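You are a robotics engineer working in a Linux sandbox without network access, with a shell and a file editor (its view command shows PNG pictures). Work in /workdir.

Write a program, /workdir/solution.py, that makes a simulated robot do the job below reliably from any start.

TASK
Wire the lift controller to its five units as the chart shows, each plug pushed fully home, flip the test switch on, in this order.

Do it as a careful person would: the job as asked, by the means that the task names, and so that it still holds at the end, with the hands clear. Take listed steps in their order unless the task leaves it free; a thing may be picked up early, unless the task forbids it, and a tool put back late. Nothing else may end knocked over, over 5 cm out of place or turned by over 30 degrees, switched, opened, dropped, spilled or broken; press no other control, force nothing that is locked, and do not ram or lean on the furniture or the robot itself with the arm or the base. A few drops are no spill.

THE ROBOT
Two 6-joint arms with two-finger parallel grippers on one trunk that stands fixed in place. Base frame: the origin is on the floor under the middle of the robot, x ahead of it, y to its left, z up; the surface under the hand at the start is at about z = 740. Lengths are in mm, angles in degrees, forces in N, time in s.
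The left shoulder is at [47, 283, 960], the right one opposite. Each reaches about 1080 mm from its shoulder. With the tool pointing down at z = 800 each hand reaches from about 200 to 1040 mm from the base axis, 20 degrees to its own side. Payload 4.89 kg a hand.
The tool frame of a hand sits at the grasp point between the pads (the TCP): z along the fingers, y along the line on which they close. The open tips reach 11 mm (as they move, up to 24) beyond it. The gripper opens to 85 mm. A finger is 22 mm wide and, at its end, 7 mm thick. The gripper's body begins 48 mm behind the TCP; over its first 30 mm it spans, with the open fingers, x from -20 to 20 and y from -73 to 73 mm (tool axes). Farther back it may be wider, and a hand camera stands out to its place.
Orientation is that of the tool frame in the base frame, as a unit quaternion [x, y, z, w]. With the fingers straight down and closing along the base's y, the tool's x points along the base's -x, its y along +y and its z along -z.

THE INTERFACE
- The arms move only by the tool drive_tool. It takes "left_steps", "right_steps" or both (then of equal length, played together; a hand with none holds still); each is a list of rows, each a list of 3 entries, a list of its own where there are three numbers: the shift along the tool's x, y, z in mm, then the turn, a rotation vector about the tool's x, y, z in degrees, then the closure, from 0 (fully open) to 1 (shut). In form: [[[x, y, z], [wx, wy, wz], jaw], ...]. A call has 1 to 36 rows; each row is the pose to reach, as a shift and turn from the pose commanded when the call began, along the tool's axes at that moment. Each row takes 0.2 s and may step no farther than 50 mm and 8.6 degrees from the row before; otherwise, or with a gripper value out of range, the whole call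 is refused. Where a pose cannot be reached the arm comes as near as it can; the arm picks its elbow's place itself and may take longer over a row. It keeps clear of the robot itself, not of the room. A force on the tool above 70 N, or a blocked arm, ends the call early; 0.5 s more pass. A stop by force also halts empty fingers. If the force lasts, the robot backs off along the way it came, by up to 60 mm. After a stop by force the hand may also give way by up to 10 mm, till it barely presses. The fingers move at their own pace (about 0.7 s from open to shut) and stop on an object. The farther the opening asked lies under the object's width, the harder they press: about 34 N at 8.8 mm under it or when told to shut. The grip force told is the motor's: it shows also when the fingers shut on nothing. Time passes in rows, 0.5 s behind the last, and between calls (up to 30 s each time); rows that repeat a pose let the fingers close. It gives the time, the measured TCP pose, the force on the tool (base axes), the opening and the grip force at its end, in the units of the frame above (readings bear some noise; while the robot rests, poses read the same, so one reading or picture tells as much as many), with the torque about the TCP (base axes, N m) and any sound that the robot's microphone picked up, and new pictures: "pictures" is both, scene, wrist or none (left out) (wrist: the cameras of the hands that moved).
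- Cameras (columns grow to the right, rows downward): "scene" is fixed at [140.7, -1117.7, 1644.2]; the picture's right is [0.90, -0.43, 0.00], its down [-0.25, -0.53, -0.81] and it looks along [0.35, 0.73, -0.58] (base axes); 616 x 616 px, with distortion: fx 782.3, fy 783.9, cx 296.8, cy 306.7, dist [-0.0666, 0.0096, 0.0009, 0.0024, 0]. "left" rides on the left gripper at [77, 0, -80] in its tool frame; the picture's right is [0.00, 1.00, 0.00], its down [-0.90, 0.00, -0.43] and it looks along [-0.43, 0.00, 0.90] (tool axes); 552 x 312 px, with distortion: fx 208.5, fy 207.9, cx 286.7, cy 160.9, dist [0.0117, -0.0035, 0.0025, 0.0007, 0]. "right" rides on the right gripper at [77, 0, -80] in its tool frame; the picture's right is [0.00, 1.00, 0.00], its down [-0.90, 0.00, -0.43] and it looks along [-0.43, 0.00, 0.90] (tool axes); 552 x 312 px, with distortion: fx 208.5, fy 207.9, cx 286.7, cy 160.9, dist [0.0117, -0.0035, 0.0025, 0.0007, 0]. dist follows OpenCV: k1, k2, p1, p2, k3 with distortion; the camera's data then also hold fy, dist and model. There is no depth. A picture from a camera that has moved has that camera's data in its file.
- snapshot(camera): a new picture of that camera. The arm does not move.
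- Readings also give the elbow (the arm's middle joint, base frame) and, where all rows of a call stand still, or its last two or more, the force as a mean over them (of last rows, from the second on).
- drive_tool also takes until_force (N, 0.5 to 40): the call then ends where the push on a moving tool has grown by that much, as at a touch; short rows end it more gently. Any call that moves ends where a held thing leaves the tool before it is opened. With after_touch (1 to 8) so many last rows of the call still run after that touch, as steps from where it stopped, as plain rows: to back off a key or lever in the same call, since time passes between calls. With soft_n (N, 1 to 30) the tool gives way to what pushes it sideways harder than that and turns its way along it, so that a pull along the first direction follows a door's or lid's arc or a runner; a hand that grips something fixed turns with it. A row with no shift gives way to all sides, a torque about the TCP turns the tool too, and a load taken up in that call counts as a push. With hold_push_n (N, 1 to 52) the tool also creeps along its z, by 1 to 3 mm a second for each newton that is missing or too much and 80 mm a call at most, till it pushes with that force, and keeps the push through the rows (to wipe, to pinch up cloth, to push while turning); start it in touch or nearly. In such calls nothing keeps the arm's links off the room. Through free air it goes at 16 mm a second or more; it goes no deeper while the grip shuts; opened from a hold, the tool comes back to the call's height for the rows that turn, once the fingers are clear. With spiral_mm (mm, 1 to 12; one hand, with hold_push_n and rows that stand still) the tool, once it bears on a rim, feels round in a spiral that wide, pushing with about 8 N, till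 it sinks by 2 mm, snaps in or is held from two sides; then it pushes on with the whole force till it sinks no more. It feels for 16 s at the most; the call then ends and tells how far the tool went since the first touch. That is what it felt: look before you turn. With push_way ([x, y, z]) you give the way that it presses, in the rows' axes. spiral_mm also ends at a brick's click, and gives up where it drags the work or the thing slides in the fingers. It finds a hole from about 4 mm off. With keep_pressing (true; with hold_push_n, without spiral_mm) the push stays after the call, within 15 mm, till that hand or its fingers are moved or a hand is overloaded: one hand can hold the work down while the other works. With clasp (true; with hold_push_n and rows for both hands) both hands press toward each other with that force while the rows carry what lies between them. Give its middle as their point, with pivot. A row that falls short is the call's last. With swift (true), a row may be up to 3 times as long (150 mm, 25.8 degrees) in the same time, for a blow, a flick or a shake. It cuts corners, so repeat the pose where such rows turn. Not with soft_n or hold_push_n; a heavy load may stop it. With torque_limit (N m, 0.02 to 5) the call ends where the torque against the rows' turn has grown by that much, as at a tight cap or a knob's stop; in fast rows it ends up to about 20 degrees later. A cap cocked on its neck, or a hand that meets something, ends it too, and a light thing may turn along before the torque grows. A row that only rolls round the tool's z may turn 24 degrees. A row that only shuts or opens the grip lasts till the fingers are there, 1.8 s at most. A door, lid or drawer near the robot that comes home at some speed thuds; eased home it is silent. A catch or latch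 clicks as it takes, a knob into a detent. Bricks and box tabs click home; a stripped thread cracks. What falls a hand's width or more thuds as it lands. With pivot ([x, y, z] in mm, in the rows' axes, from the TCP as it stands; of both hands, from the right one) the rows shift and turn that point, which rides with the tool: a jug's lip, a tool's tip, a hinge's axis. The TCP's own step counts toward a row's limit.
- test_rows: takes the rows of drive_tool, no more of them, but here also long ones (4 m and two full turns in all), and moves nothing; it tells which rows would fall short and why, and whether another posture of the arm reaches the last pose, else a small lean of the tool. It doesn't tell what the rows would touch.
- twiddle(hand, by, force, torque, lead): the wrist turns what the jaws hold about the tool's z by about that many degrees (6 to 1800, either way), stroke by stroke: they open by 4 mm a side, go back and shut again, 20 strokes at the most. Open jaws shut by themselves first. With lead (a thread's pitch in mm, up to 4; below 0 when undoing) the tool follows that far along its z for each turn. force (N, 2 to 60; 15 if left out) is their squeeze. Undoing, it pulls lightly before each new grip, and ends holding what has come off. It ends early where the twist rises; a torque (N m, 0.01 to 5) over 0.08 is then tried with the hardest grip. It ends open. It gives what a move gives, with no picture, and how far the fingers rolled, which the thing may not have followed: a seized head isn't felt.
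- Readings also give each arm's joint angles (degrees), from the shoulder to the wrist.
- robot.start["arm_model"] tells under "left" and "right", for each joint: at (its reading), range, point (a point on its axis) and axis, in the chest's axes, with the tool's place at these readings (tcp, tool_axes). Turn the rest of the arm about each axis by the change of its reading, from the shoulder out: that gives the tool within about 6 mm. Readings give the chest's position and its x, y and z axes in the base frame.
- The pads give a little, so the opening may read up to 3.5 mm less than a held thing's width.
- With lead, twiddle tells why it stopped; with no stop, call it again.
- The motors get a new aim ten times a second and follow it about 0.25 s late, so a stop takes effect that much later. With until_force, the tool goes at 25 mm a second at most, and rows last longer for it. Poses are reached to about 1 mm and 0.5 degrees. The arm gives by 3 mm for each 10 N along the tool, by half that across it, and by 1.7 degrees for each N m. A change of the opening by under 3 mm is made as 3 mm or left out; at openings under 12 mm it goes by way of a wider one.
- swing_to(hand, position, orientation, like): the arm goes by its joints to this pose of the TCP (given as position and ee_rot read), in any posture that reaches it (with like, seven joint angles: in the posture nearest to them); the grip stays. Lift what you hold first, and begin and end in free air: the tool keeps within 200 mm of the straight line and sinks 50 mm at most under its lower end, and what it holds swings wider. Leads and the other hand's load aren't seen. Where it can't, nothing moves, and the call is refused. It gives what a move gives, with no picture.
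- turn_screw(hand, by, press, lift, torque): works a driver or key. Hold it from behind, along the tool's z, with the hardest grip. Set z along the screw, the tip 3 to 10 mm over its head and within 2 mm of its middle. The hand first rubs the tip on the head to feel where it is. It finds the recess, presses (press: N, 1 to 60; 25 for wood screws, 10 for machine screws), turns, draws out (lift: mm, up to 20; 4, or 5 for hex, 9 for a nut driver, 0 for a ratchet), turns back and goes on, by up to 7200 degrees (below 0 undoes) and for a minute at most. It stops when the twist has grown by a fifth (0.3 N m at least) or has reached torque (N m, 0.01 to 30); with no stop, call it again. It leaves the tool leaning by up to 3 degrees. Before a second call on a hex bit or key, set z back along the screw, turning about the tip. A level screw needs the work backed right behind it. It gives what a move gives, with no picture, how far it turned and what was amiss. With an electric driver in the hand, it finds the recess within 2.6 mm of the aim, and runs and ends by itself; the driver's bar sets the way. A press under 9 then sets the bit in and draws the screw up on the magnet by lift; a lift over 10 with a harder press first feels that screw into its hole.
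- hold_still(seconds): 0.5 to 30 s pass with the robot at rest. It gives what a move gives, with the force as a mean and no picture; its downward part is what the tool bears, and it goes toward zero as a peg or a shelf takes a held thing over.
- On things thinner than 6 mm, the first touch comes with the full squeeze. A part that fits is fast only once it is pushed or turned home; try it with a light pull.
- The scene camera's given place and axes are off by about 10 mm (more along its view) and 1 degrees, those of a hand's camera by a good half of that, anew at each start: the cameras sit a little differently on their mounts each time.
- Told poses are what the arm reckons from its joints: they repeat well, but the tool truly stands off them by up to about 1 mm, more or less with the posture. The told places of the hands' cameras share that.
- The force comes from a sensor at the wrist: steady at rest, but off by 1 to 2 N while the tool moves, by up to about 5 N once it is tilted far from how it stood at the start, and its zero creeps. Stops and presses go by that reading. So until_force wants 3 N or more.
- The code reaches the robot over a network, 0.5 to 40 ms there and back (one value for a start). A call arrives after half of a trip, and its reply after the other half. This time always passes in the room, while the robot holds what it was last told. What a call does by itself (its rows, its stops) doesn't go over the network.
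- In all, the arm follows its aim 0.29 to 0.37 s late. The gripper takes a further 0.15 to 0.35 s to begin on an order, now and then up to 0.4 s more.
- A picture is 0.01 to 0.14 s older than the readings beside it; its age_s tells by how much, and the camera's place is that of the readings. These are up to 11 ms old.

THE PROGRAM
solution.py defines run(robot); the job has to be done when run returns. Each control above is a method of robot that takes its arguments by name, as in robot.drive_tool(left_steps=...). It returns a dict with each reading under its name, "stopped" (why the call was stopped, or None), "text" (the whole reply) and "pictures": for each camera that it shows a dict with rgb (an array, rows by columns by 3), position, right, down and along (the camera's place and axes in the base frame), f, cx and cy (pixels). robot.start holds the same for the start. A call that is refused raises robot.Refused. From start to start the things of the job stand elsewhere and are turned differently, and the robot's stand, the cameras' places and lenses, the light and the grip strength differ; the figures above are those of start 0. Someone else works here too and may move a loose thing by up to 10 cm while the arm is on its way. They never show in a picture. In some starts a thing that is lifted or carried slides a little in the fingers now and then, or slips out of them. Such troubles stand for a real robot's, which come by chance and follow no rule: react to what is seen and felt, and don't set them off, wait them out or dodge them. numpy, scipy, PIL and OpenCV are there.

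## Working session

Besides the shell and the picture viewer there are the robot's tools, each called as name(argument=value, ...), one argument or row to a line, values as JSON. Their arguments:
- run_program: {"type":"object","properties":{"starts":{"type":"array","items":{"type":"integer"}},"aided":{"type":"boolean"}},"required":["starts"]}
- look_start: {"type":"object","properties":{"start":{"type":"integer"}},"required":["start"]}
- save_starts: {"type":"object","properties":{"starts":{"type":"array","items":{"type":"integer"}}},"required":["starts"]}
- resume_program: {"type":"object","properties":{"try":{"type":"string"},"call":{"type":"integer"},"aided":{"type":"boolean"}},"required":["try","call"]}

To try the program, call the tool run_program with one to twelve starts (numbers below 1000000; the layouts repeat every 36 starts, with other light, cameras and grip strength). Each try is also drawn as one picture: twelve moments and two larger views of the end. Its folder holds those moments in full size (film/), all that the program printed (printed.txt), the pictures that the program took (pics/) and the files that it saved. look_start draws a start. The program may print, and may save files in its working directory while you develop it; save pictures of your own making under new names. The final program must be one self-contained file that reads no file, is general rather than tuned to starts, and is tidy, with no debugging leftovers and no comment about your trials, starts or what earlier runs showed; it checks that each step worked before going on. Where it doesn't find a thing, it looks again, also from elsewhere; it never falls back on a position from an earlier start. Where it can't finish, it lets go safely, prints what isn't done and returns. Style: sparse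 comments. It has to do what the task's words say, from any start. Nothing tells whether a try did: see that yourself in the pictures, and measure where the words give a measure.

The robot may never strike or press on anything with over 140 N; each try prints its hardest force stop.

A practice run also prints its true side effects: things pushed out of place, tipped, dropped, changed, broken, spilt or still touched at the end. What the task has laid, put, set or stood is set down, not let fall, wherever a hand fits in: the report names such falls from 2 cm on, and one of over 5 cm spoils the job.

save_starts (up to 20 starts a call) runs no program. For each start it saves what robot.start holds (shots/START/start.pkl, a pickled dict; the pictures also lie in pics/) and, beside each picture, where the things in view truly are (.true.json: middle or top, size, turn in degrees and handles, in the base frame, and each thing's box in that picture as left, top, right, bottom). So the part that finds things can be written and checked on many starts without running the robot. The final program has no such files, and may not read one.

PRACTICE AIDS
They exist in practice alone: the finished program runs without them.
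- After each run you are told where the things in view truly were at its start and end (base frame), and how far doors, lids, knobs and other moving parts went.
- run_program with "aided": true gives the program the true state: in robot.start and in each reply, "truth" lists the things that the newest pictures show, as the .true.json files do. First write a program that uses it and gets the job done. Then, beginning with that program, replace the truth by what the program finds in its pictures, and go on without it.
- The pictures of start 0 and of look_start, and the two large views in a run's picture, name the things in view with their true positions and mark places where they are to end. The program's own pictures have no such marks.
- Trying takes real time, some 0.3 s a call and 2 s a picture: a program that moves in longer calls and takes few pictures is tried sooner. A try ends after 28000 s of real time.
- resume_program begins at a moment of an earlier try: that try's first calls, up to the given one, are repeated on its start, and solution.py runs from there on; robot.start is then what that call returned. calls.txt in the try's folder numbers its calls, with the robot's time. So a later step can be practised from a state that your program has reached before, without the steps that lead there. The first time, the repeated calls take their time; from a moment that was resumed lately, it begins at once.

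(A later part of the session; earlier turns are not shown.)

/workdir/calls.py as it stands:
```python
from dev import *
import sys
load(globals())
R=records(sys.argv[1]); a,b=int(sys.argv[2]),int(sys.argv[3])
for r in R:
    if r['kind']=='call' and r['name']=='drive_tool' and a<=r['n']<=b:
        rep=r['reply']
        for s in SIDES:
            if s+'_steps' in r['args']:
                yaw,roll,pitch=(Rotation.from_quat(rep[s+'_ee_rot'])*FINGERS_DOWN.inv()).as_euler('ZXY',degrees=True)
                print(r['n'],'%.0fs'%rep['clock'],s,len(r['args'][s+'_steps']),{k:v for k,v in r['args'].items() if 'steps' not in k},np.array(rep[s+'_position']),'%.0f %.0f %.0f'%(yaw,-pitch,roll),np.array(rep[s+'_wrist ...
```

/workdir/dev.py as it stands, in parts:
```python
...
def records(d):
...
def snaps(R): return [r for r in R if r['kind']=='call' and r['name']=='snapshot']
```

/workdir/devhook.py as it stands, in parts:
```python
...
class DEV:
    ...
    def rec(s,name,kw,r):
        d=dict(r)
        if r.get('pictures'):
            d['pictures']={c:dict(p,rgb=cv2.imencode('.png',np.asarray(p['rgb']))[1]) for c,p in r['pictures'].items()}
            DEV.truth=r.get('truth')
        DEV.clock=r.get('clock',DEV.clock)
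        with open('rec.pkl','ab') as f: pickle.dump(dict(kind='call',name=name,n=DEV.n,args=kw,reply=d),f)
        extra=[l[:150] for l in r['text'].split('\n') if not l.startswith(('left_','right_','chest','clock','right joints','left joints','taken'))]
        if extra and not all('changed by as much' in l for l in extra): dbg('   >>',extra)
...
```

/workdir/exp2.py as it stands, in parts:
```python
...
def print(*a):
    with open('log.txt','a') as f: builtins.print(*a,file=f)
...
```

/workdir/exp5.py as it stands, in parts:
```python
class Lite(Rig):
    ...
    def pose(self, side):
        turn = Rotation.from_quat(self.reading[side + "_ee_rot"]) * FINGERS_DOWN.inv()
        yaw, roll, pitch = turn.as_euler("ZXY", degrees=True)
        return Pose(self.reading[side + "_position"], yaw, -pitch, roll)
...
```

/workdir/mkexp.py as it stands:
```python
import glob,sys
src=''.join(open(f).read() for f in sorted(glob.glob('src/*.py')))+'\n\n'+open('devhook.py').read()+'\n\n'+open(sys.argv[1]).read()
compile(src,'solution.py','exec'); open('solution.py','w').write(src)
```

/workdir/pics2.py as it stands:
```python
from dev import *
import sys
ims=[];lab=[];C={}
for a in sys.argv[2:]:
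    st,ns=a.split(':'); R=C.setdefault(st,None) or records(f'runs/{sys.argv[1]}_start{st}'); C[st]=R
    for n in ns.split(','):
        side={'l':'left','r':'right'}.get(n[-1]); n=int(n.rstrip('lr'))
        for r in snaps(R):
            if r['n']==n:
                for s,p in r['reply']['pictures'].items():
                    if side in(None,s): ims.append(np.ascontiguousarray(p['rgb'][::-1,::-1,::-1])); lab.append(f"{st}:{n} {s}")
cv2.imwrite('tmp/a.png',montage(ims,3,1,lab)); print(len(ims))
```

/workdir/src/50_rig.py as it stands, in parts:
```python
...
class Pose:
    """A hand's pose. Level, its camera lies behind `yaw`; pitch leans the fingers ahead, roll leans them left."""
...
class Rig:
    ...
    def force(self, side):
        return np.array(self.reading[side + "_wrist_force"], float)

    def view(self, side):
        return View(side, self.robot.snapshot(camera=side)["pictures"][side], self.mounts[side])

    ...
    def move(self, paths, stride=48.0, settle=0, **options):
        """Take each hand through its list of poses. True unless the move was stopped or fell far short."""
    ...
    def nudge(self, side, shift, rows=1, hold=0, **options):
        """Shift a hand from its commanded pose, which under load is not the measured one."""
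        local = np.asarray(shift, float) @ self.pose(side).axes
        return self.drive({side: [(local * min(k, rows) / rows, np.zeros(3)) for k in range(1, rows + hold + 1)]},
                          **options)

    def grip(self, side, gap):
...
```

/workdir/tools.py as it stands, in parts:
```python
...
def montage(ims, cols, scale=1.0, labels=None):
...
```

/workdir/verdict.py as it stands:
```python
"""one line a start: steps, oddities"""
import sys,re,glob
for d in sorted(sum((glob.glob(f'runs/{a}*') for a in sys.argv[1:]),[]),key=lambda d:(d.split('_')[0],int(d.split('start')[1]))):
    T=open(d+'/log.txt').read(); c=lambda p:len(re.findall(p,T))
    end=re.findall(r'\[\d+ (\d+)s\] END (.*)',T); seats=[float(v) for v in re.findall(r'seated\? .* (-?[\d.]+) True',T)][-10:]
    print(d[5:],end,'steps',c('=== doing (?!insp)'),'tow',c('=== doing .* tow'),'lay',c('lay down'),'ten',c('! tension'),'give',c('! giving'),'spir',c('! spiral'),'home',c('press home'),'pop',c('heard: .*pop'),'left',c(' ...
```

run_program(
  starts=[9,10,12,13,14,16,17,18,19,20,21,22],
  aided=true,
)

```text
start 9: the program ran to its end; ended at 707 s after 452 calls; force stops 1, the hardest at 104 N; side effects: none; picture: runs/016_start9/film.png
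truly, at the start (base frame, mm): red lead middle [531.0, 47.0, 743.0]; red plug middle [529.0, 341.0, 747.0], turned 6.0 degrees; red plug middle [532.0, -247.0, 747.0], turned 3.0 degrees; blue lead middle [553.0, -55.0, 743.0]; blue plug middle [543.0, 239.0, 747.0], turned 7.0 degrees; blue plug middle [561.0, -349.0, 747.0], turned 5.0 degrees; green lead middle [590.0, -16.0, 747.0]; green plug middle [610.0, 271.0, 747.0], turned -12.0 degrees; green plug middle [636.0, -302.0, 747.0], turned -169.0 degrees; orange lead middle [640.0, 97.0, 743.0]; orange plug middle [659.0, -193.0, 747.0], turned -165.0 degrees; orange plug middle [663.0, 390.0, 747.0], turned -7.0 degrees; purple lead middle [603.0, 48.0, 746.0]; purple plug middle [615.0, -233.0, 747.0], turned 10.0 degrees; purple plug middle [685.0, 322.0, 747.0], turned 161.0 degrees; test switch middle [815.0, -75.0, 833.0], turned to 0.0 degrees (shut 0.0, open 90.0)
truly, at the end (base frame, mm): red lead middle [652.0, -161.0, 762.0]; red plug middle [749.0, -45.0, 785.0], turned -86.0 degrees; red plug middle [749.0, -375.0, 785.0], turned 107.0 degrees; blue lead middle [630.0, -86.0, 758.0]; blue plug middle [748.0, 45.0, 784.0], turned -66.0 degrees; blue plug middle [748.0, -285.0, 784.0], turned 138.0 degrees; green lead middle [675.0, -44.0, 764.0]; green plug middle [749.0, -90.0, 785.0], turned -90.0 degrees; green plug middle [749.0, -195.0, 785.0], turned 90.0 degrees; orange lead middle [616.0, 139.0, 759.0]; orange plug middle [749.0, 0.0, 785.0], turned 102.0 degrees; orange plug middle [749.0, 215.0, 785.0], turned -48.0 degrees; purple lead middle [655.0, 147.0, 763.0]; purple plug middle [749.0, 90.0, 785.0], turned -90.0 degrees; purple plug middle [749.0, 345.0, 785.0], turned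 -87.0 degrees; test switch middle [815.0, -75.0, 833.0], turned to 90.0 degrees (shut 0.0, open 90.0)
truly, parts that move: test switch turns from 0 (shut) to 90 (open) degrees: 0 at the start, 0 to 90 on the way, 90 at the end
All five leads are in and the test switch is on.

start 10: the program ran to its end; ended at 558 s after 350 calls; force stops 0; side effects: none; picture: runs/016_start10/film.png
truly, at the start (base frame, mm): red lead middle [492.0, -44.0, 743.0]; red plug middle [501.0, 250.0, 747.0], turned 4.0 degrees; red plug middle [483.0, -337.0, 747.0], turned 1.0 degrees; blue lead middle [578.0, 17.0, 743.0]; blue plug middle [585.0, 310.0, 747.0], turned -5.0 degrees; blue plug middle [570.0, -277.0, 747.0], turned 178.0 degrees; green lead middle [659.0, -62.0, 744.0]; green plug middle [589.0, 222.0, 747.0], turned 9.0 degrees; green plug middle [716.0, -349.0, 747.0], turned -177.0 degrees; orange lead middle [623.0, 24.0, 743.0]; orange plug middle [635.0, -269.0, 747.0], turned 9.0 degrees; orange plug middle [622.0, 318.0, 747.0], turned 10.0 degrees; purple lead middle [707.0, 148.0, 743.0]; purple plug middle [706.0, -146.0, 747.0], turned 82.0 degrees; purple plug middle [707.0, 441.0, 747.0], turned 2.0 degrees; test switch middle [815.0, -75.0, 833.0], turned to 0.0 degrees (shut 0.0, open 90.0)
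truly, at the end (base frame, mm): red lead middle [617.0, -217.0, 761.0]; red plug middle [749.0, -45.0, 785.0], turned -90.0 degrees; red plug middle [748.0, -375.0, 785.0], turned 102.0 degrees; blue lead middle [619.0, -119.0, 760.0]; blue plug middle [749.0, 45.0, 785.0], turned 25.0 degrees; blue plug middle [749.0, -285.0, 785.0], turned -96.0 degrees; green lead middle [612.0, -102.0, 760.0]; green plug middle [749.0, -90.0, 785.0], turned 87.0 degrees; green plug middle [749.0, -195.0, 785.0], turned 91.0 degrees; orange lead middle [613.0, 88.0, 759.0]; orange plug middle [749.0, 0.0, 785.0], turned -94.0 degrees; orange plug middle [749.0, 215.0, 785.0], turned -43.0 degrees; purple lead middle [635.0, 176.0, 758.0]; purple plug middle [749.0, 89.0, 785.0], turned 86.0 degrees; purple plug middle [749.0, 345.0, 785.0], turned -80.0 degrees; test switch middle [815.0, -76.0, 833.0], turned to 90.0 degrees (shut 0.0, open 90.0)
truly, parts that move: test switch turns from 0 (shut) to 90 (open) degrees: 0 at the start, 0 to 90 on the way, 90 at the end
All five leads are in and the test switch is on.

start 12: the program ran to its end; ended at 655 s after 406 calls; force stops 0; side effects: none; picture: runs/016_start12/film.png
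truly, at the start (base frame, mm): red lead middle [507.0, -55.0, 743.0]; red plug middle [510.0, 239.0, 747.0], turned 6.0 degrees; red plug middle [502.0, -349.0, 747.0], turned 2.0 degrees; blue lead middle [529.0, -219.0, 743.0]; blue plug middle [525.0, 75.0, 747.0], turned 9.0 degrees; blue plug middle [532.0, -512.0, 747.0], turned 3.0 degrees; green lead middle [604.0, -287.0, 743.0]; green plug middle [595.0, 7.0, 747.0], turned 161.0 degrees; green plug middle [612.0, -580.0, 747.0], turned 144.0 degrees; orange lead middle [623.0, -119.0, 745.0]; orange plug middle [627.0, -411.0, 747.0], turned -3.0 degrees; orange plug middle [646.0, 170.0, 747.0], turned 166.0 degrees; purple lead middle [686.0, 14.0, 743.0]; purple plug middle [666.0, -278.0, 747.0], turned -14.0 degrees; purple plug middle [685.0, 308.0, 747.0], turned 7.0 degrees; test switch middle [815.0, -175.0, 833.0], turned to 0.0 degrees (shut 0.0, open 90.0)
truly, at the end (base frame, mm): red lead middle [617.0, -311.0, 759.0]; red plug middle [749.0, -145.0, 784.0], turned -88.0 degrees; red plug middle [749.0, -475.0, 785.0], turned -165.0 degrees; blue lead middle [618.0, -230.0, 760.0]; blue plug middle [749.0, -55.0, 785.0], turned -86.0 degrees; blue plug middle [748.0, -385.0, 785.0], turned 97.0 degrees; green lead middle [606.0, -274.0, 759.0]; green plug middle [749.0, -190.0, 785.0], turned -87.0 degrees; green plug middle [749.0, -295.0, 785.0], turned -96.0 degrees; orange lead middle [631.0, 48.0, 764.0]; orange plug middle [749.0, -100.0, 785.0], turned 90.0 degrees; orange plug middle [748.0, 116.0, 785.0], turned 87.0 degrees; purple lead middle [611.0, 101.0, 759.0]; purple plug middle [749.0, -10.0, 785.0], turned -95.0 degrees; purple plug middle [749.0, 245.0, 785.0],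 turned -47.0 degrees; test switch middle [815.0, -176.0, 833.0], turned to 90.0 degrees (shut 0.0, open 90.0)
truly, parts that move: test switch turns from 0 (shut) to 90 (open) degrees: 0 at the start, 0 to 90 on the way, 90 at the end
All five leads are in and the test switch is on.

start 13: the program ran to its end; ended at 657 s after 407 calls; force stops 0; side effects: none; picture: runs/016_start13/film.png
truly, at the start (base frame, mm): red lead middle [509.0, -23.0, 743.0]; red plug middle [511.0, 271.0, 747.0], turned 6.0 degrees; red plug middle [506.0, -317.0, 747.0], turned 2.0 degrees; blue lead middle [630.0, 34.0, 743.0]; blue plug middle [536.0, 310.0, 747.0], turned 21.0 degrees; blue plug middle [661.0, -254.0, 747.0], turned -5.0 degrees; green lead middle [556.0, 55.0, 745.0]; green plug middle [603.0, 336.0, 751.0], turned 157.0 degrees; green plug middle [579.0, -237.0, 747.0], turned 5.0 degrees; orange lead middle [615.0, 129.0, 744.0]; orange plug middle [638.0, -158.0, 747.0], turned 16.0 degrees; orange plug middle [589.0, 416.0, 747.0], turned -166.0 degrees; purple lead middle [701.0, 196.0, 743.0]; purple plug middle [696.0, -98.0, 747.0], turned 81.0 degrees; purple plug middle [705.0, 490.0, 747.0], turned 1.0 degrees; test switch middle [815.0, -25.0, 833.0], turned to 0.0 degrees (shut 0.0, open 90.0)
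truly, at the end (base frame, mm): red lead middle [686.0, -91.0, 774.0]; red plug middle [749.0, 5.0, 785.0], turned -89.0 degrees; red plug middle [748.0, -325.0, 785.0], turned 110.0 degrees; blue lead middle [619.0, -64.0, 758.0]; blue plug middle [749.0, 95.0, 785.0], turned -89.0 degrees; blue plug middle [749.0, -235.0, 785.0], turned 99.0 degrees; green lead middle [680.0, 4.0, 775.0]; green plug middle [749.0, -40.0, 785.0], turned 97.0 degrees; green plug middle [748.0, -144.0, 785.0], turned 82.0 degrees; orange lead middle [630.0, 197.0, 759.0]; orange plug middle [749.0, 50.0, 785.0], turned 96.0 degrees; orange plug middle [749.0, 265.0, 785.0], turned 78.0 degrees; purple lead middle [609.0, 262.0, 757.0]; purple plug middle [749.0, 140.0, 785.0], turned -94.0 degrees; purple plug middle [749.0, 395.0, 785.0], turned -79.0 degrees; test switch middle [815.0, -26.0, 833.0], turned to 90.0 degrees (shut 0.0, open 90.0)
truly, parts that move: test switch turns from 0 (shut) to 90 (open) degrees: 0 at the start, 0 to 90 on the way, 90 at the end
All five leads are in and the test switch is on.

start 14: the program ran to its end; ended at 570 s after 355 calls; force stops 0; side effects: none; picture: runs/016_start14/film.png
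truly, at the start (base frame, mm): red lead middle [490.0, -23.0, 743.0]; red plug middle [481.0, 271.0, 747.0], turned 8.0 degrees; red plug middle [497.0, -316.0, 747.0], turned 4.0 degrees; blue lead middle [599.0, -92.0, 743.0]; blue plug middle [541.0, 195.0, 747.0], turned 174.0 degrees; blue plug middle [655.0, -380.0, 747.0], turned 12.0 degrees; green lead middle [547.0, -15.0, 743.0]; green plug middle [524.0, 278.0, 747.0], turned 37.0 degrees; green plug middle [570.0, -308.0, 747.0], turned 42.0 degrees; orange lead middle [665.0, 124.0, 743.0]; orange plug middle [661.0, -167.0, 747.0], turned -12.0 degrees; orange plug middle [675.0, 416.0, 747.0], turned 179.0 degrees; purple lead middle [666.0, 4.0, 744.0]; purple plug middle [617.0, -282.0, 748.0], turned -11.0 degrees; purple plug middle [705.0, 291.0, 747.0], turned 177.0 degrees; test switch middle [815.0, -75.0, 833.0], turned to 0.0 degrees (shut 0.0, open 90.0)
truly, at the end (base frame, mm): red lead middle [664.0, -149.0, 772.0]; red plug middle [749.0, -45.0, 785.0], turned -89.0 degrees; red plug middle [748.0, -375.0, 785.0], turned 93.0 degrees; blue lead middle [619.0, -117.0, 757.0]; blue plug middle [749.0, 45.0, 785.0], turned -89.0 degrees; blue plug middle [749.0, -285.0, 785.0], turned 98.0 degrees; green lead middle [628.0, -81.0, 765.0]; green plug middle [749.0, -90.0, 785.0], turned -88.0 degrees; green plug middle [749.0, -195.0, 785.0], turned 93.0 degrees; orange lead middle [608.0, 104.0, 755.0]; orange plug middle [749.0, 0.0, 785.0], turned 95.0 degrees; orange plug middle [749.0, 215.0, 785.0], turned -89.0 degrees; purple lead middle [637.0, 159.0, 760.0]; purple plug middle [749.0, 89.0, 785.0], turned -94.0 degrees; purple plug middle [749.0, 344.0, 785.0], turned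 82.0 degrees; test switch middle [815.0, -76.0, 833.0], turned to 90.0 degrees (shut 0.0, open 90.0)
truly, parts that move: test switch turns from 0 (shut) to 90 (open) degrees: 0 at the start, 0 to 90 on the way, 90 at the end
All five leads are in and the test switch is on.

start 16: the program ran to its end; ended at 597 s after 374 calls; force stops 0; side effects: none; picture: runs/016_start16/film.png
truly, at the start (base frame, mm): red lead middle [489.0, 25.0, 743.0]; red plug middle [496.0, 318.0, 747.0], turned 5.0 degrees; red plug middle [482.0, -269.0, 747.0], turned 1.0 degrees; blue lead middle [547.0, 26.0, 743.0]; blue plug middle [540.0, 320.0, 747.0], turned 9.0 degrees; blue plug middle [552.0, -268.0, 747.0], turned 3.0 degrees; green lead middle [611.0, 33.0, 743.0]; green plug middle [606.0, 324.0, 747.0], turned 4.0 degrees; green plug middle [644.0, -254.0, 747.0], turned -165.0 degrees; orange lead middle [648.0, 167.0, 743.0]; orange plug middle [653.0, -126.0, 747.0], turned 1.0 degrees; orange plug middle [640.0, 460.0, 747.0], turned 2.0 degrees; purple lead middle [707.0, 200.0, 743.0]; purple plug middle [690.0, -93.0, 747.0], turned 78.0 degrees; purple plug middle [723.0, 494.0, 747.0], turned -1.0 degrees; test switch middle [815.0, -25.0, 833.0], turned to 0.0 degrees (shut 0.0, open 90.0)
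truly, at the end (base frame, mm): red lead middle [617.0, -169.0, 760.0]; red plug middle [749.0, 5.0, 785.0], turned -88.0 degrees; red plug middle [749.0, -325.0, 785.0], turned 98.0 degrees; blue lead middle [618.0, -73.0, 759.0]; blue plug middle [749.0, 95.0, 785.0], turned -89.0 degrees; blue plug middle [749.0, -235.0, 785.0], turned 103.0 degrees; green lead middle [598.0, -80.0, 760.0]; green plug middle [749.0, -40.0, 785.0], turned -91.0 degrees; green plug middle [749.0, -145.0, 785.0], turned -100.0 degrees; orange lead middle [608.0, 140.0, 759.0]; orange plug middle [749.0, 50.0, 785.0], turned -92.0 degrees; orange plug middle [749.0, 265.0, 785.0], turned -76.0 degrees; purple lead middle [611.0, 236.0, 760.0]; purple plug middle [749.0, 140.0, 785.0], turned -92.0 degrees; purple plug middle [748.0, 394.0, 785.0], turned -73.0 degrees; test switch middle [815.0, -26.0, 833.0], turned to 90.0 degrees (shut 0.0, open 90.0)
truly, parts that move: test switch turns from 0 (shut) to 90 (open) degrees: 0 at the start, 0 to 90 on the way, 90 at the end
All five leads are in and the test switch is on.

start 17: the program ran to its end; ended at 728 s after 447 calls; force stops 0; side effects: none; picture: runs/016_start17/film.png
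truly, at the start (base frame, mm): red lead middle [575.0, -168.0, 743.0]; red plug middle [511.0, 118.0, 748.0], turned 10.0 degrees; red plug middle [635.0, -455.0, 747.0], turned -173.0 degrees; blue lead middle [520.0, 66.0, 743.0]; blue plug middle [485.0, 357.0, 747.0], turned 14.0 degrees; blue plug middle [555.0, -226.0, 747.0], turned 10.0 degrees; green lead middle [662.0, 41.0, 743.0]; green plug middle [727.0, 324.0, 747.0], turned -6.0 degrees; green plug middle [598.0, -242.0, 747.0], turned 173.0 degrees; orange lead middle [640.0, 39.0, 744.0]; orange plug middle [642.0, -252.0, 748.0], turned 3.0 degrees; orange plug middle [648.0, 333.0, 747.0], turned 178.0 degrees; purple lead middle [654.0, -58.0, 744.0]; purple plug middle [635.0, -347.0, 747.0], turned 179.0 degrees; purple plug middle [693.0, 230.0, 747.0], turned 0.0 degrees; test switch middle [815.0, -75.0, 833.0], turned to 0.0 degrees (shut 0.0, open 90.0)
truly, at the end (base frame, mm): red lead middle [645.0, -170.0, 757.0]; red plug middle [749.0, -45.0, 785.0], turned -90.0 degrees; red plug middle [748.0, -375.0, 785.0], turned -99.0 degrees; blue lead middle [658.0, -88.0, 761.0]; blue plug middle [749.0, 45.0, 785.0], turned -92.0 degrees; blue plug middle [748.0, -285.0, 785.0], turned 155.0 degrees; green lead middle [659.0, -106.0, 767.0]; green plug middle [749.0, -90.0, 785.0], turned 91.0 degrees; green plug middle [748.0, -196.0, 785.0], turned -151.0 degrees; orange lead middle [694.0, 115.0, 758.0]; orange plug middle [749.0, -1.0, 785.0], turned 91.0 degrees; orange plug middle [749.0, 215.0, 785.0], turned -91.0 degrees; purple lead middle [675.0, 131.0, 774.0]; purple plug middle [749.0, 90.0, 785.0], turned -90.0 degrees; purple plug middle [748.0, 344.0, 785.0], turned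 -87.0 degrees; test switch middle [815.0, -76.0, 833.0], turned to 90.0 degrees (shut 0.0, open 90.0)
truly, parts that move: test switch turns from 0 (shut) to 90 (open) degrees: 0 at the start, 0 to 90 on the way, 90 at the end
All five leads are in and the test switch is on.

start 18: the program ran to its end; ended at 705 s after 425 calls; force stops 0; side effects: none; picture: runs/016_start18/film.png
truly, at the start (base frame, mm): red lead middle [509.0, -139.0, 743.0]; red plug middle [491.0, 155.0, 747.0], turned 10.0 degrees; red plug middle [525.0, -432.0, 747.0], turned 6.0 degrees; blue lead middle [573.0, -24.0, 743.0]; blue plug middle [599.0, 268.0, 747.0], turned 3.0 degrees; blue plug middle [545.0, -317.0, 747.0], turned -3.0 degrees; green lead middle [659.0, -36.0, 743.0]; green plug middle [723.0, 251.0, 747.0], turned -12.0 degrees; green plug middle [594.0, -322.0, 747.0], turned 168.0 degrees; orange lead middle [649.0, 69.0, 744.0]; orange plug middle [752.0, -192.0, 747.0], turned 39.0 degrees; orange plug middle [636.0, 358.0, 747.0], turned 177.0 degrees; purple lead middle [661.0, 64.0, 744.0]; purple plug middle [684.0, -228.0, 747.0], turned -177.0 degrees; purple plug middle [681.0, 356.0, 747.0], turned -14.0 degrees; test switch middle [815.0, -125.0, 833.0], turned to 0.0 degrees (shut 0.0, open 90.0)
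truly, at the end (base frame, mm): red lead middle [618.0, -268.0, 760.0]; red plug middle [749.0, -95.0, 785.0], turned -89.0 degrees; red plug middle [748.0, -425.0, 785.0], turned 142.0 degrees; blue lead middle [616.0, -176.0, 762.0]; blue plug middle [749.0, -5.0, 785.0], turned -89.0 degrees; blue plug middle [748.0, -335.0, 785.0], turned -98.0 degrees; green lead middle [634.0, -129.0, 761.0]; green plug middle [749.0, -140.0, 785.0], turned 89.0 degrees; green plug middle [749.0, -245.0, 785.0], turned 91.0 degrees; orange lead middle [618.0, 76.0, 758.0]; orange plug middle [749.0, -50.0, 785.0], turned -90.0 degrees; orange plug middle [749.0, 165.0, 785.0], turned -90.0 degrees; purple lead middle [627.0, 118.0, 760.0]; purple plug middle [749.0, 40.0, 785.0], turned -91.0 degrees; purple plug middle [749.0, 295.0, 785.0], turned -89.0 degrees; test switch middle [815.0, -126.0, 833.0], turned to 90.0 degrees (shut 0.0, open 90.0)
truly, parts that move: test switch turns from 0 (shut) to 90 (open) degrees: 0 at the start, 0 to 90 on the way, 90 at the end
All five leads are in and the test switch is on.

start 19: the program ran to its end; ended at 641 s after 393 calls; force stops 0; side effects: none; picture: runs/016_start19/film.png
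truly, at the start (base frame, mm): red lead middle [557.0, -46.0, 743.0]; red plug middle [544.0, 248.0, 747.0], turned 9.0 degrees; red plug middle [568.0, -339.0, 747.0], turned 5.0 degrees; blue lead middle [612.0, 26.0, 743.0]; blue plug middle [643.0, 318.0, 747.0], turned 2.0 degrees; blue plug middle [579.0, -266.0, 747.0], turned -4.0 degrees; green lead middle [699.0, -165.0, 743.0]; green plug middle [661.0, 124.0, 747.0], turned 1.0 degrees; green plug middle [728.0, -457.0, 747.0], turned -174.0 degrees; orange lead middle [718.0, 76.0, 744.0]; orange plug middle [661.0, -210.0, 747.0], turned 177.0 degrees; orange plug middle [766.0, 363.0, 747.0], turned -8.0 degrees; purple lead middle [760.0, -20.0, 744.0]; purple plug middle [782.0, -312.0, 747.0], turned -176.0 degrees; purple plug middle [729.0, 271.0, 747.0], turned 8.0 degrees; test switch middle [865.0, -125.0, 833.0], turned to 0.0 degrees (shut 0.0, open 90.0)
truly, at the end (base frame, mm): red lead middle [694.0, -243.0, 768.0]; red plug middle [799.0, -95.0, 785.0], turned -87.0 degrees; red plug middle [798.0, -426.0, 785.0], turned 152.0 degrees; blue lead middle [696.0, -168.0, 759.0]; blue plug middle [799.0, -5.0, 784.0], turned -66.0 degrees; blue plug middle [799.0, -335.0, 785.0], turned -90.0 degrees; green lead middle [676.0, -142.0, 761.0]; green plug middle [798.0, -139.0, 785.0], turned -86.0 degrees; green plug middle [798.0, -245.0, 784.0], turned -95.0 degrees; orange lead middle [654.0, 54.0, 755.0]; orange plug middle [799.0, -50.0, 785.0], turned -96.0 degrees; orange plug middle [799.0, 165.0, 785.0], turned -77.0 degrees; purple lead middle [713.0, 99.0, 762.0]; purple plug middle [799.0, 40.0, 785.0], turned -89.0 degrees; purple plug middle [799.0, 295.0, 785.0], turned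 -88.0 degrees; test switch middle [865.0, -126.0, 833.0], turned to 90.0 degrees (shut 0.0, open 90.0)
truly, parts that move: test switch turns from 0 (shut) to 90 (open) degrees: 0 at the start, 0 to 90 on the way, 90 at the end
All five leads are in and the test switch is on.

start 20: the program ran to its end; ended at 715 s after 418 calls; force stops 0; side effects: none; picture: runs/016_start20/film.png
truly, at the start (base frame, mm): red lead middle [484.0, -21.0, 743.0]; red plug middle [473.0, 273.0, 747.0], turned 3.0 degrees; red plug middle [475.0, -314.0, 747.0], turned 172.0 degrees; blue lead middle [521.0, -94.0, 743.0]; blue plug middle [542.0, 199.0, 747.0], turned 5.0 degrees; blue plug middle [498.0, -387.0, 747.0], turned -3.0 degrees; green lead middle [653.0, -85.0, 744.0]; green plug middle [617.0, 204.0, 747.0], turned 6.0 degrees; green plug middle [674.0, -377.0, 747.0], turned -174.0 degrees; orange lead middle [637.0, 43.0, 743.0]; orange plug middle [625.0, -249.0, 747.0], turned 166.0 degrees; orange plug middle [636.0, 335.0, 747.0], turned 4.0 degrees; purple lead middle [727.0, 71.0, 743.0]; purple plug middle [737.0, -222.0, 747.0], turned 84.0 degrees; purple plug middle [717.0, 365.0, 747.0], turned 4.0 degrees; test switch middle [815.0, -75.0, 833.0], turned to 0.0 degrees (shut 0.0, open 90.0)
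truly, at the end (base frame, mm): red lead middle [645.0, -167.0, 764.0]; red plug middle [749.0, -45.0, 785.0], turned -90.0 degrees; red plug middle [749.0, -375.0, 785.0], turned -94.0 degrees; blue lead middle [618.0, -127.0, 758.0]; blue plug middle [749.0, 45.0, 785.0], turned -49.0 degrees; blue plug middle [749.0, -285.0, 785.0], turned -94.0 degrees; green lead middle [643.0, -81.0, 765.0]; green plug middle [749.0, -90.0, 785.0], turned -90.0 degrees; green plug middle [749.0, -195.0, 785.0], turned -97.0 degrees; orange lead middle [629.0, 71.0, 771.0]; orange plug middle [749.0, 0.0, 785.0], turned -91.0 degrees; orange plug middle [748.0, 214.0, 784.0], turned -79.0 degrees; purple lead middle [670.0, 149.0, 763.0]; purple plug middle [749.0, 90.0, 785.0], turned -90.0 degrees; purple plug middle [749.0, 344.0, 785.0], turned -79.0 degrees; test switch middle [815.0, -76.0, 833.0], turned to 90.0 degrees (shut 0.0, open 90.0)
truly, parts that move: test switch turns from 0 (shut) to 90 (open) degrees: 0 at the start, 0 to 90 on the way, 90 at the end
All five leads are in and the test switch is on.

start 21: the program ran to its end; ended at 42 s after 34 calls; force stops 0; side effects: none; picture: runs/016_start21/film.png
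truly, at the start (base frame, mm): red lead middle [551.0, -55.0, 743.0]; red plug middle [563.0, 239.0, 747.0], turned 4.0 degrees; red plug middle [539.0, -348.0, 747.0], turned 0.0 degrees; blue lead middle [596.0, -34.0, 743.0]; blue plug middle [596.0, 260.0, 747.0], turned 8.0 degrees; blue plug middle [595.0, -327.0, 747.0], turned 2.0 degrees; green lead middle [653.0, 38.0, 743.0]; green plug middle [653.0, 331.0, 747.0], turned 29.0 degrees; green plug middle [651.0, -256.0, 747.0], turned 117.0 degrees; orange lead middle [732.0, -56.0, 743.0]; orange plug middle [691.0, -347.0, 748.0], turned 53.0 degrees; orange plug middle [786.0, 231.0, 748.0], turned 161.0 degrees; purple lead middle [757.0, 96.0, 747.0]; purple plug middle [768.0, -195.0, 747.0], turned 12.0 degrees; purple plug middle [749.0, 389.0, 747.0], turned -166.0 degrees; test switch middle [865.0, -75.0, 833.0], turned to 0.0 degrees (shut 0.0, open 90.0)
truly, at the end (base frame, mm): red lead middle [551.0, -55.0, 743.0]; red plug middle [563.0, 239.0, 747.0], turned 4.0 degrees; red plug middle [539.0, -348.0, 747.0], turned 0.0 degrees; blue lead middle [596.0, -34.0, 743.0]; blue plug middle [596.0, 260.0, 747.0], turned 8.0 degrees; blue plug middle [595.0, -327.0, 747.0], turned 2.0 degrees; green lead middle [653.0, 38.0, 743.0]; green plug middle [653.0, 331.0, 747.0], turned 29.0 degrees; green plug middle [651.0, -256.0, 747.0], turned 117.0 degrees; orange lead middle [732.0, -56.0, 743.0]; orange plug middle [691.0, -347.0, 748.0], turned 53.0 degrees; orange plug middle [786.0, 231.0, 748.0], turned 161.0 degrees; purple lead middle [757.0, 96.0, 747.0]; purple plug middle [768.0, -195.0, 747.0], turned 12.0 degrees; purple plug middle [749.0, 389.0, 747.0], turned -166.0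 degrees; test switch middle [865.0, -75.0, 833.0], turned to 0.0 degrees (shut 0.0, open 90.0)
truly, parts that move: test switch turns from 0 (shut) to 90 (open) degrees: 0 at the start, 0 to 0 on the way, 0 at the end
Stopped: the chart could not be read
Not done: the wiring.
Not done: the test switch.

start 22: the program ran to its end; ended at 816 s after 475 calls; force stops 0; side effects: none; picture: runs/016_start22/film.png
truly, at the start (base frame, mm): red lead middle [590.0, -156.0, 744.0]; red plug middle [570.0, 135.0, 747.0], turned 1.0 degrees; red plug middle [623.0, -446.0, 747.0], turned -168.0 degrees; blue lead middle [593.0, 5.0, 744.0]; blue plug middle [576.0, 296.0, 747.0], turned -176.0 degrees; blue plug middle [653.0, -272.0, 747.0], turned 31.0 degrees; green lead middle [736.0, -101.0, 744.0]; green plug middle [800.0, 185.0, 747.0], turned 160.0 degrees; green plug middle [692.0, -391.0, 747.0], turned -7.0 degrees; orange lead middle [750.0, -30.0, 744.0]; orange plug middle [745.0, -316.0, 747.0], turned 180.0 degrees; orange plug middle [785.0, 256.0, 747.0], turned 1.0 degrees; purple lead middle [712.0, 64.0, 743.0]; purple plug middle [725.0, -228.0, 748.0], turned -161.0 degrees; purple plug middle [706.0, 357.0, 747.0], turned 3.0 degrees; test switch middle [865.0, -75.0, 833.0], turned to 0.0 degrees (shut 0.0, open 90.0)
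truly, at the end (base frame, mm): red lead middle [711.0, -151.0, 775.0]; red plug middle [799.0, -45.0, 785.0], turned -90.0 degrees; red plug middle [798.0, -375.0, 785.0], turned -94.0 degrees; blue lead middle [667.0, -124.0, 760.0]; blue plug middle [799.0, 45.0, 785.0], turned -89.0 degrees; blue plug middle [799.0, -285.0, 785.0], turned -91.0 degrees; green lead middle [709.0, -48.0, 779.0]; green plug middle [798.0, -89.0, 784.0], turned -96.0 degrees; green plug middle [798.0, -195.0, 785.0], turned -87.0 degrees; orange lead middle [690.0, 83.0, 776.0]; orange plug middle [799.0, 0.0, 785.0], turned -90.0 degrees; orange plug middle [799.0, 214.0, 785.0], turned -89.0 degrees; purple lead middle [704.0, 154.0, 762.0]; purple plug middle [799.0, 90.0, 785.0], turned -90.0 degrees; purple plug middle [799.0, 344.0, 785.0], turned -85.0 degrees; test switch middle [865.0, -76.0, 833.0], turned to 90.0 degrees (shut 0.0, open 90.0)
truly, parts that move: test switch turns from 0 (shut) to 90 (open) degrees: 0 at the start, 0 to 90 on the way, 90 at the end
All five leads are in and the test switch is on.
```

```bash
cd /workdir && python3 verdict.py 016 && grep -n -B8 -A8 -E "force on|above 70|overload|blocked" runs/016_start9/log.txt | grep -v -E "option|clutter|^[0-9]+- +[a-z]+ \[" | cut -c1-240 | head -40; cat runs/016_start21/log.txt | grep -E "chart" | cut -c1-200
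```

```text
016_start9 [('707', '[] True')] steps 19 tow 3 lay 0 ten 3 give 5 spir 0 home 0 pop 0 left 0 none 0 seat -2.2..-0.0
016_start10 [('558', '[] True')] steps 10 tow 0 lay 0 ten 0 give 0 spir 0 home 0 pop 0 left 0 none 0 seat -0.4..0.6
016_start12 [('655', '[] True')] steps 14 tow 2 lay 0 ten 5 give 2 spir 0 home 0 pop 0 left 0 none 0 seat -1.0..0.2
016_start13 [('657', '[] True')] steps 13 tow 1 lay 1 ten 7 give 1 spir 1 home 0 pop 0 left 0 none 0 seat -0.8..0.4
016_start14 [('570', '[] True')] steps 10 tow 0 lay 0 ten 0 give 0 spir 1 home 0 pop 0 left 0 none 0 seat -0.8..-0.0
016_start16 [('597', '[] True')] steps 11 tow 0 lay 1 ten 4 give 1 spir 0 home 0 pop 0 left 1 none 0 seat -1.6..0.2
016_start17 [('728', '[] True')] steps 20 tow 3 lay 2 ten 5 give 0 spir 0 home 0 pop 0 left 0 none 5 seat -1.2..0.2
016_start18 [('705', '[] True')] steps 14 tow 2 lay 0 ten 0 give 0 spir 1 home 1 pop 0 left 0 none 0 seat -1.2..0.2
016_start19 [('641', '[] True')] steps 12 tow 1 lay 1 ten 1 give 1 spir 0 home 0 pop 0 left 0 none 0 seat -1.8..-0.0
016_start20 [('715', '[] True')] steps 13 tow 0 lay 3 ten 5 give 0 spir 0 home 0 pop 0 left 0 none 0 seat -0.8..0.6
016_start21 [('42', '[] False')] steps 0 tow 0 lay 0 ten 0 give 0 spir 0 home 0 pop 0 left 0 none 0 seat 9.0..9.0
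016_start22 [('816', '[] True')] steps 17 tow 2 lay 4 ten 10 give 1 spir 0 home 0 pop 0 left 0 none 0 seat -0.8..0.4
303-[210 452s] ! tension [ 3.5 -1.1 -0.6]
304-[211 454s] ! tension [ 6.3 -1.2 -1.5]
305-[212 455s] ! tension [ 8.2 -1.8 -1.7]
306-[212 455s] ! giving way [ 8.2 -1.8 -0. ]
307-[218 468s] ! giving way [ 4.3 -0.7 -0. ]
308-[220 471s] ! giving way [ 3.6 -0.1 -0. ]
309-[222 474s] ! giving way [ 3.5 -0.3 -0. ]
310-[224 477s] ! giving way [ 2.7 -0.3 -0. ]
311:[227 481s]    >> ['stops so far: 1, the hardest at 104 N', 'stopped in row 5 (left hand): the force on the tool passed its limit at 104 N (the readings are from after the stop); the commanded pose is now the me']
312-[228 483s]    >> ['stops so far: 1, the hardest at 104 N']
313-[228 483s] survey 
--
334-[232 492s] === doing HORN green right plug
335-[233 497s]    >> ['stops so far: 1, the hardest at 104 N']
336-[233 497s] close-up [(array([ 653.76, -203.55,  747.5 ]), -108, np.float64(1.52))]
338-[234 498s]    >> ['stops so far: 1, the hardest at 104 N']
339-[235 500s]    >> ['stops so far: 1, the hardest at 104 N']
340:[236 501s]    >> ['stops so far: 1, the hardest at 104 N', "stopped in row 3 (right hand): the force on the tool changed by as much as was asked; the commanded pose now lies on the row's line, as far along as t"]
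341-[237 502s]    >> ['stops so far: 1, the hardest at 104 N']
342-[237 502s] lowered 9.86 [-0.53  0.   27.27] -3.27 [-108.08    3.08   -0.25]
343-[237 502s] gripped 22.8 1.0
344-[238 503s]    >> ['stops so far: 1, the hardest at 104 N']
345-[239 507s]    >> ['stops so far: 1, the hardest at 104 N']
346-[240 511s]    >> ['stops so far: 1, the hardest at 104 N']
347-[241 513s]    >> ['stops so far: 1, the hardest at 104 N']
348-[241 513s] survey 
--
355-[241 513s] === doing port 3 orange right tow
356-[242 516s]    >> ['stops so far: 1, the hardest at 104 N']
357-[243 518s]    >> ['stops so far: 1, the hardest at 104 N']
358-[243 518s] tow orange [611.84 -62.79 764.  ] [-45.07   0.     0.  ] -> [542.56 -22.79 790.5 ] [-34.33   0.     0.  ] 0.91 2.5
359-[244 521s]    >> ['stops so far: 1, the hardest at 104 N']
360:[245 522s]    >> ['stops so far: 1, the hardest at 104 N', "stopped in row 5 (right hand): the force on the tool changed by as much as was asked; the commanded pose now lies on the row's line, as far along as t"]
361-[246 523s]    >> ['stops so far: 1, the hardest at 104 N']
362-[246 523s]   no cord 20.8
363-[247 524s]    >> ['stops so far: 1, the hardest at 104 N']
364-[248 528s]    >> ['stops so far: 1, the hardest at 104 N']
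365-[249 530s]    >> ['stops so far: 1, the hardest at 104 N']
366-[250 532s]    >> ['stops so far: 1, the hardest at 104 N']
367-[250 532s] survey 
[8 27s] chart None
[9 29s] chart None
[11 31s] chart None
[13 36s] chart None
[15 42s] chart None
```

```bash
cd /workdir && sed -i "s/'taken'))\]/'taken','stops so far'))]/" devhook.py && grep -n -A12 -E "^\[20[0-9] " runs/016_start9/log.txt | grep -v -E "option|clutter|^[0-9]+- +[a-z]+ \[" | cut -c1-200 | head -14; python3 calls.py runs/016_start9 210 229 | cut -c1-200; python3 pics2.py 016 21:8,9,11,13,15 9:228
```

```text
285:[200 429s] survey 
292:[200 429s] === doing port 3 orange left plug
293:[202 433s] close-up []
294:[204 436s] survey 
301:[204 436s] === doing port 3 orange left tow
302:[206 441s] tow orange [613.28 -33.67 764.  ] [-63.56   0.     0.  ] -> [533.28 104.89 790.5 ] [-56.6   0.    0. ] 0.92 1.0
303-[210 452s] ! tension [ 3.5 -1.1 -0.6]
304-[211 454s] ! tension [ 6.3 -1.2 -1.5]
305-[212 455s] ! tension [ 8.2 -1.8 -1.7]
306-[212 455s] ! giving way [ 8.2 -1.8 -0. ]
307-[218 468s] ! giving way [ 4.3 -0.7 -0. ]
308-[220 471s] ! giving way [ 3.6 -0.1 -0. ]
309-[222 474s] ! giving way [ 3.5 -0.3 -0. ]
310-[224 477s] ! giving way [ 2.7 -0.3 -0. ]
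210 452s left 14 {'until_force': 7} [577.2  34.2 837.3] -60 0 0 [ 3.5 -1.3 -0.8] 4.0 stopped in row 8 (left hand): the force on the tool changed by as much as was asked; the commanded pose now lies on
211 454s left 7 {'until_force': 7} [575.6  37.2 837.7] -60 0 0 [ 6.3 -1.4 -1.7] 4.0 stopped in row 1 (left hand): the force on the tool changed by as much as was asked; the commanded pose now lies on 
212 455s left 7 {'until_force': 7} [575.2  38.9 837.6] -60 1 0 [ 8.2 -2.  -1.9] 4.0 stopped in row 1 (left hand): the force on the tool changed by as much as was asked; the commanded pose now lies on 
213 456s left 4 {} [584.6  35.3 837.4] -60 0 -0 [-0.6 -0.9 -0.3] 4.0 
214 459s left 12 {'until_force': 5} [584.6  35.5 777.7] -60 0 -0 [ 0.5 -0.5  0.4] 4.0 
215 461s left 5 {'until_force': 4} [585.1  35.5 769.2] -60 0 -0 [ 0.3 -0.4  0.4] 4.0 
216 462s left 1 {} [585.3  35.4 769.2] -60 0 -0 [ 0.5 -0.7  0.2] 19.6 
217 465s left 8 {'until_force': 6} [585.4  35.3 827.5] -60 0 -0 [ 0.5 -0.9 -0.4] 20.0 stopped in row 5 (left hand): the force on the tool changed by as much as was asked; the commanded pose now lies o
218 468s left 7 {'until_force': 6} [586.4  35.  870.1] -60 0 0 [ 4.3 -0.9 -2.3] 20.0 stopped in row 4 (left hand): the force on the tool changed by as much as was asked; the commanded pose now lies on
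219 469s left 4 {} [598.3  32.2 869.8] -60 0 -0 [-0.4 -0.3 -0.2] 20.0 
220 471s left 6 {'until_force': 6} [600.4  32.3 895.7] -60 0 0 [ 3.6 -0.3 -2.5] 20.0 stopped in row 3 (left hand): the force on the tool changed by as much as was asked; the commanded pose now lies on
221 472s left 3 {} [612.3  31.9 895.2] -60 0 -0 [ 0.  -0.5 -0.6] 20.0 
222 474s left 6 {'until_force': 6} [614.3  32.1 914.7] -60 0 0 [ 3.5 -0.5 -3.3] 19.6 stopped in row 2 (left hand): the force on the tool changed by as much as was asked; the commanded pose now lies on
223 476s left 4 {} [626.5  30.8 914.5] -60 0 -0 [ 0.5  0.1 -0.4] 20.0 
224 477s left 6 {'until_force': 6} [627.9  31.  927.8] -60 0 0 [ 2.7 -0.5 -3.3] 19.6 stopped in row 2 (left hand): the force on the tool changed by as much as was asked; the commanded pose now lies on
225 478s left 3 {} [640.6  29.3 928.6] -60 0 -0 [ 0.1 -0.5 -1.2] 20.0 
226 480s left 5 {'until_force': 6} [641.7  29.7 940.6] -60 0 0 [ 2.  -0.2 -3.6] 19.6 stopped in row 2 (left hand): the force on the tool changed by as much as was asked; the commanded pose now lies on
227 481s left 10 {} [630.7  73.9 946.8] -41 1 0 [ 1.  -0.5 -1. ] 27.6 stopped in row 5 (left hand): the force on the tool passed its limit at 104 N (the readings are from after the stop); the commande
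228 483s right 5 {} [ 577.7 -219.  1017.1] -0 -5 -0 [ 0.6 -0.6 -0.1] 28.3 
229 485s left 7 {} [ 534.   340.5 1030.6] 0 -0 -0 [-0.2 -0.1 -0.4] 27.6 
9
```

View /workdir/tmp/a.png

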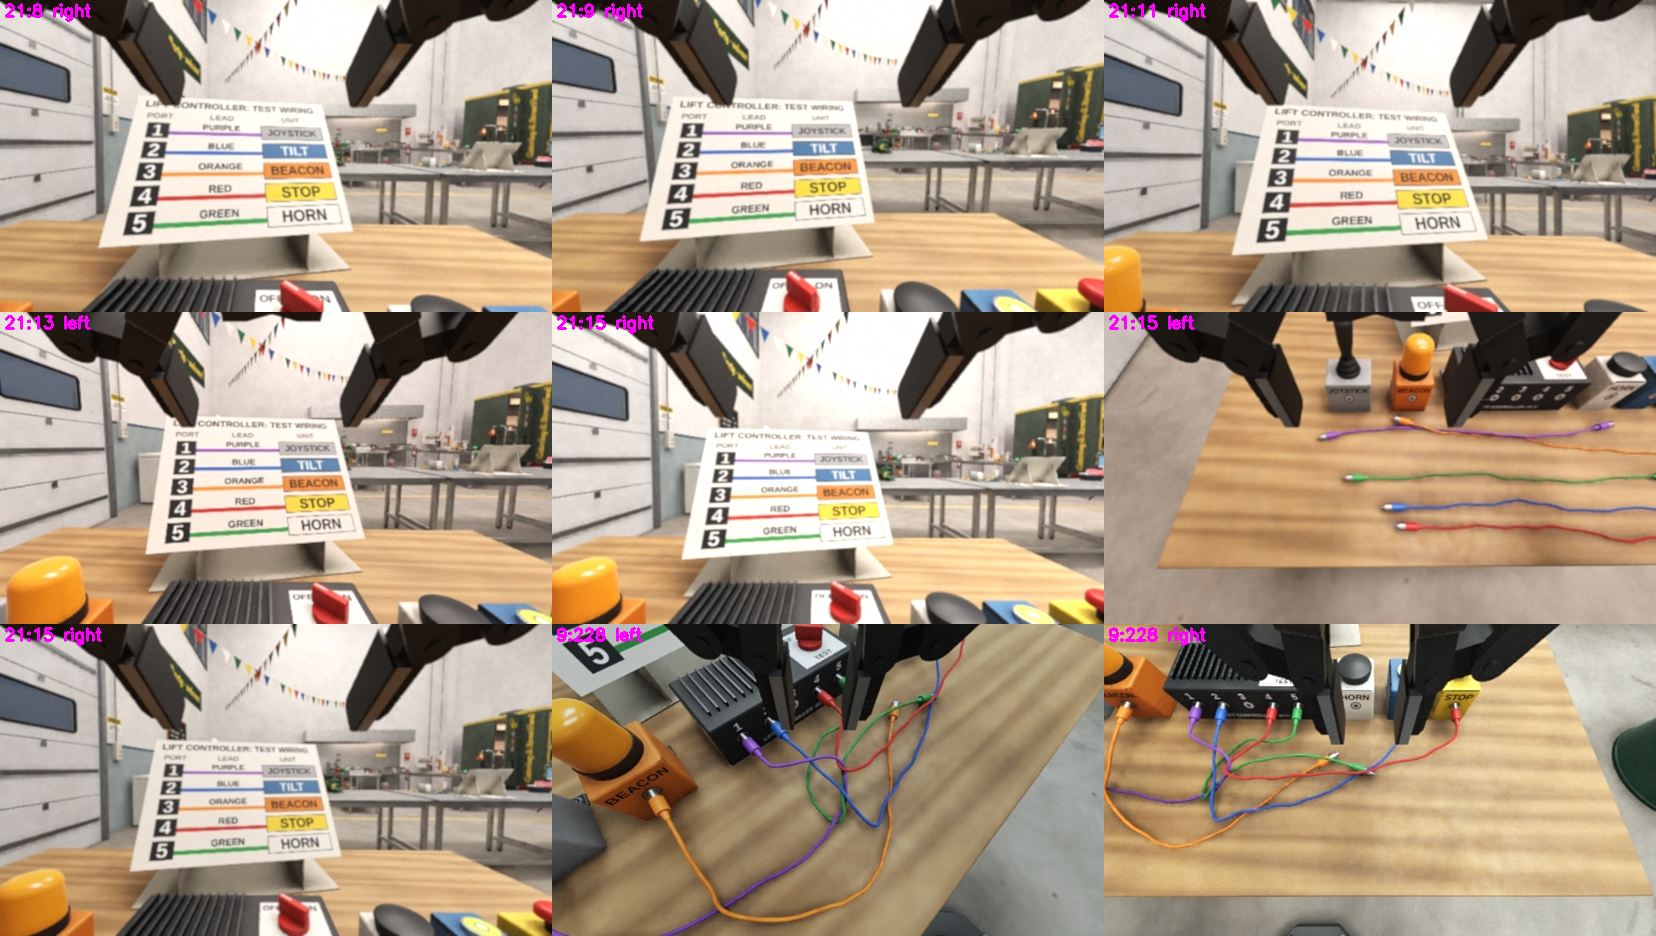

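```bash
cd /workdir && cat > callno.py <<'EOF'
from dev import *
import sys
R=records(sys.argv[1]); calls=[r for r in R[1:] if r['kind']=='call']
for n in sys.argv[2:]: print(n,[k for k,r in enumerate(calls) if r['n']==int(n)][0]+1)
EOF
python3 callno.py runs/016_start9 208 209 216 219 225; sed -n '1,8p' exp5.py > lite.py; cat lite.py > exp6.py; cat >> exp6.py <<'EOF'
def run(robot):
    robot=DEV(robot); rig=Lite(robot); rig.asked_gap['left']=20; rig.asked_gap['right']=28
    p=rig.pose('left').position
    rig.view('left')
    rig.move({'right':[Pose(p+[-20,-130,10],60,35)]},settle=1); rig.view('right')
    rig.move({'right':[Pose(p+[-20,-100,-10],80,55)]},settle=1); rig.view('right')
    print(rig.force('left'))
    rig.grip('left',60); rig.nudge('left',np.zeros(3),hold=3); rig.view('left'); rig.view('right'); print(rig.force('left'))
EOF
python3 mkexp.py exp6.py
```

```text
208 281
209 282
216 289
219 292
225 298
```

resume_program(
  try="016_start9",
  call=298,
  aided=true,
)

```text
start 9: the program ran to its end; ended at 486 s after 9 calls; force stops 0; side effects: none; picture: runs/017_start9/film.png
truly, at the start (base frame, mm): red lead middle [531.0, 47.0, 743.0]; red plug middle [529.0, 341.0, 747.0], turned 6.0 degrees; red plug middle [532.0, -247.0, 747.0], turned 3.0 degrees; blue lead middle [553.0, -55.0, 743.0]; blue plug middle [543.0, 239.0, 747.0], turned 7.0 degrees; blue plug middle [561.0, -349.0, 747.0], turned 5.0 degrees; green lead middle [590.0, -16.0, 747.0]; green plug middle [610.0, 271.0, 747.0], turned -12.0 degrees; green plug middle [636.0, -302.0, 747.0], turned -169.0 degrees; orange lead middle [640.0, 97.0, 743.0]; orange plug middle [659.0, -193.0, 747.0], turned -165.0 degrees; orange plug middle [663.0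, 390.0, 747.0], turned -7.0 degrees; purple lead middle [603.0, 48.0, 746.0]; purple plug middle [615.0, -233.0, 747.0], turned 10.0 degrees; purple plug middle [685.0, 322.0, 747.0], turned 161.0 degrees; test switch middle [815.0, -75.0, 833.0], turned to 0.0 degrees (shut 0.0, open 90.0)
truly, at the end (base frame, mm): red lead middle [659.0, -154.0, 774.0]; red plug middle [749.0, -45.0, 785.0], turned -89.0 degrees; red plug middle [749.0, -375.0, 785.0], turned 94.0 degrees; blue lead middle [623.0, -95.0, 760.0]; blue plug middle [748.0, 45.0, 786.0], turned -123.0 degrees; blue plug middle [748.0, -284.0, 785.0], turned 87.0 degrees; green lead middle [667.0, -26.0, 761.0]; green plug middle [749.0, -90.0, 785.0], turned -90.0 degrees; green plug middle [652.0, -205.0, 750.0], turned -33.0 degrees; orange lead middle [594.0, 89.0, 750.0]; orange plug middle [673.0, -142.0, 748.0], turned -149.0 degrees; orange plug middle [749.0, 215.0, 785.0], turned -52.0 degrees; purple lead middle [641.0, 163.0, 762.0]; purple plug middle [749.0, 90.0, 785.0], turned -89.0 degrees; purple plug middle [749.0, 345.0, 785.0], turned -86.0 degrees; test switch middle [815.0, -75.0, 833.0], turned to 0.0 degrees (shut 0.0, open 90.0)
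truly, parts that move: test switch turns from 0 (shut) to 90 (open) degrees: 0 at the start, 0 to 0 on the way, 0 at the end
[ 0.6 -0.2 -0.7]
[ 0.4  0.3 -0.2]
```

```bash
cd /workdir && d=$(ls -d runs/*_start9 | tail -1); echo $d; cat > allpics.py <<'EOF'
from dev import *
import sys
R=records(sys.argv[1]); ims=[];lab=[]
for r in snaps(R):
    for s,p in r['reply']['pictures'].items(): ims.append(np.ascontiguousarray(p['rgb'][::-1,::-1,::-1])); lab.append(f"{r['n']} {s}")
cv2.imwrite('tmp/a.png',montage(ims,3,1,lab)); print(len(ims))
EOF
python3 allpics.py $d
```

```text
runs/017_start9
5
```

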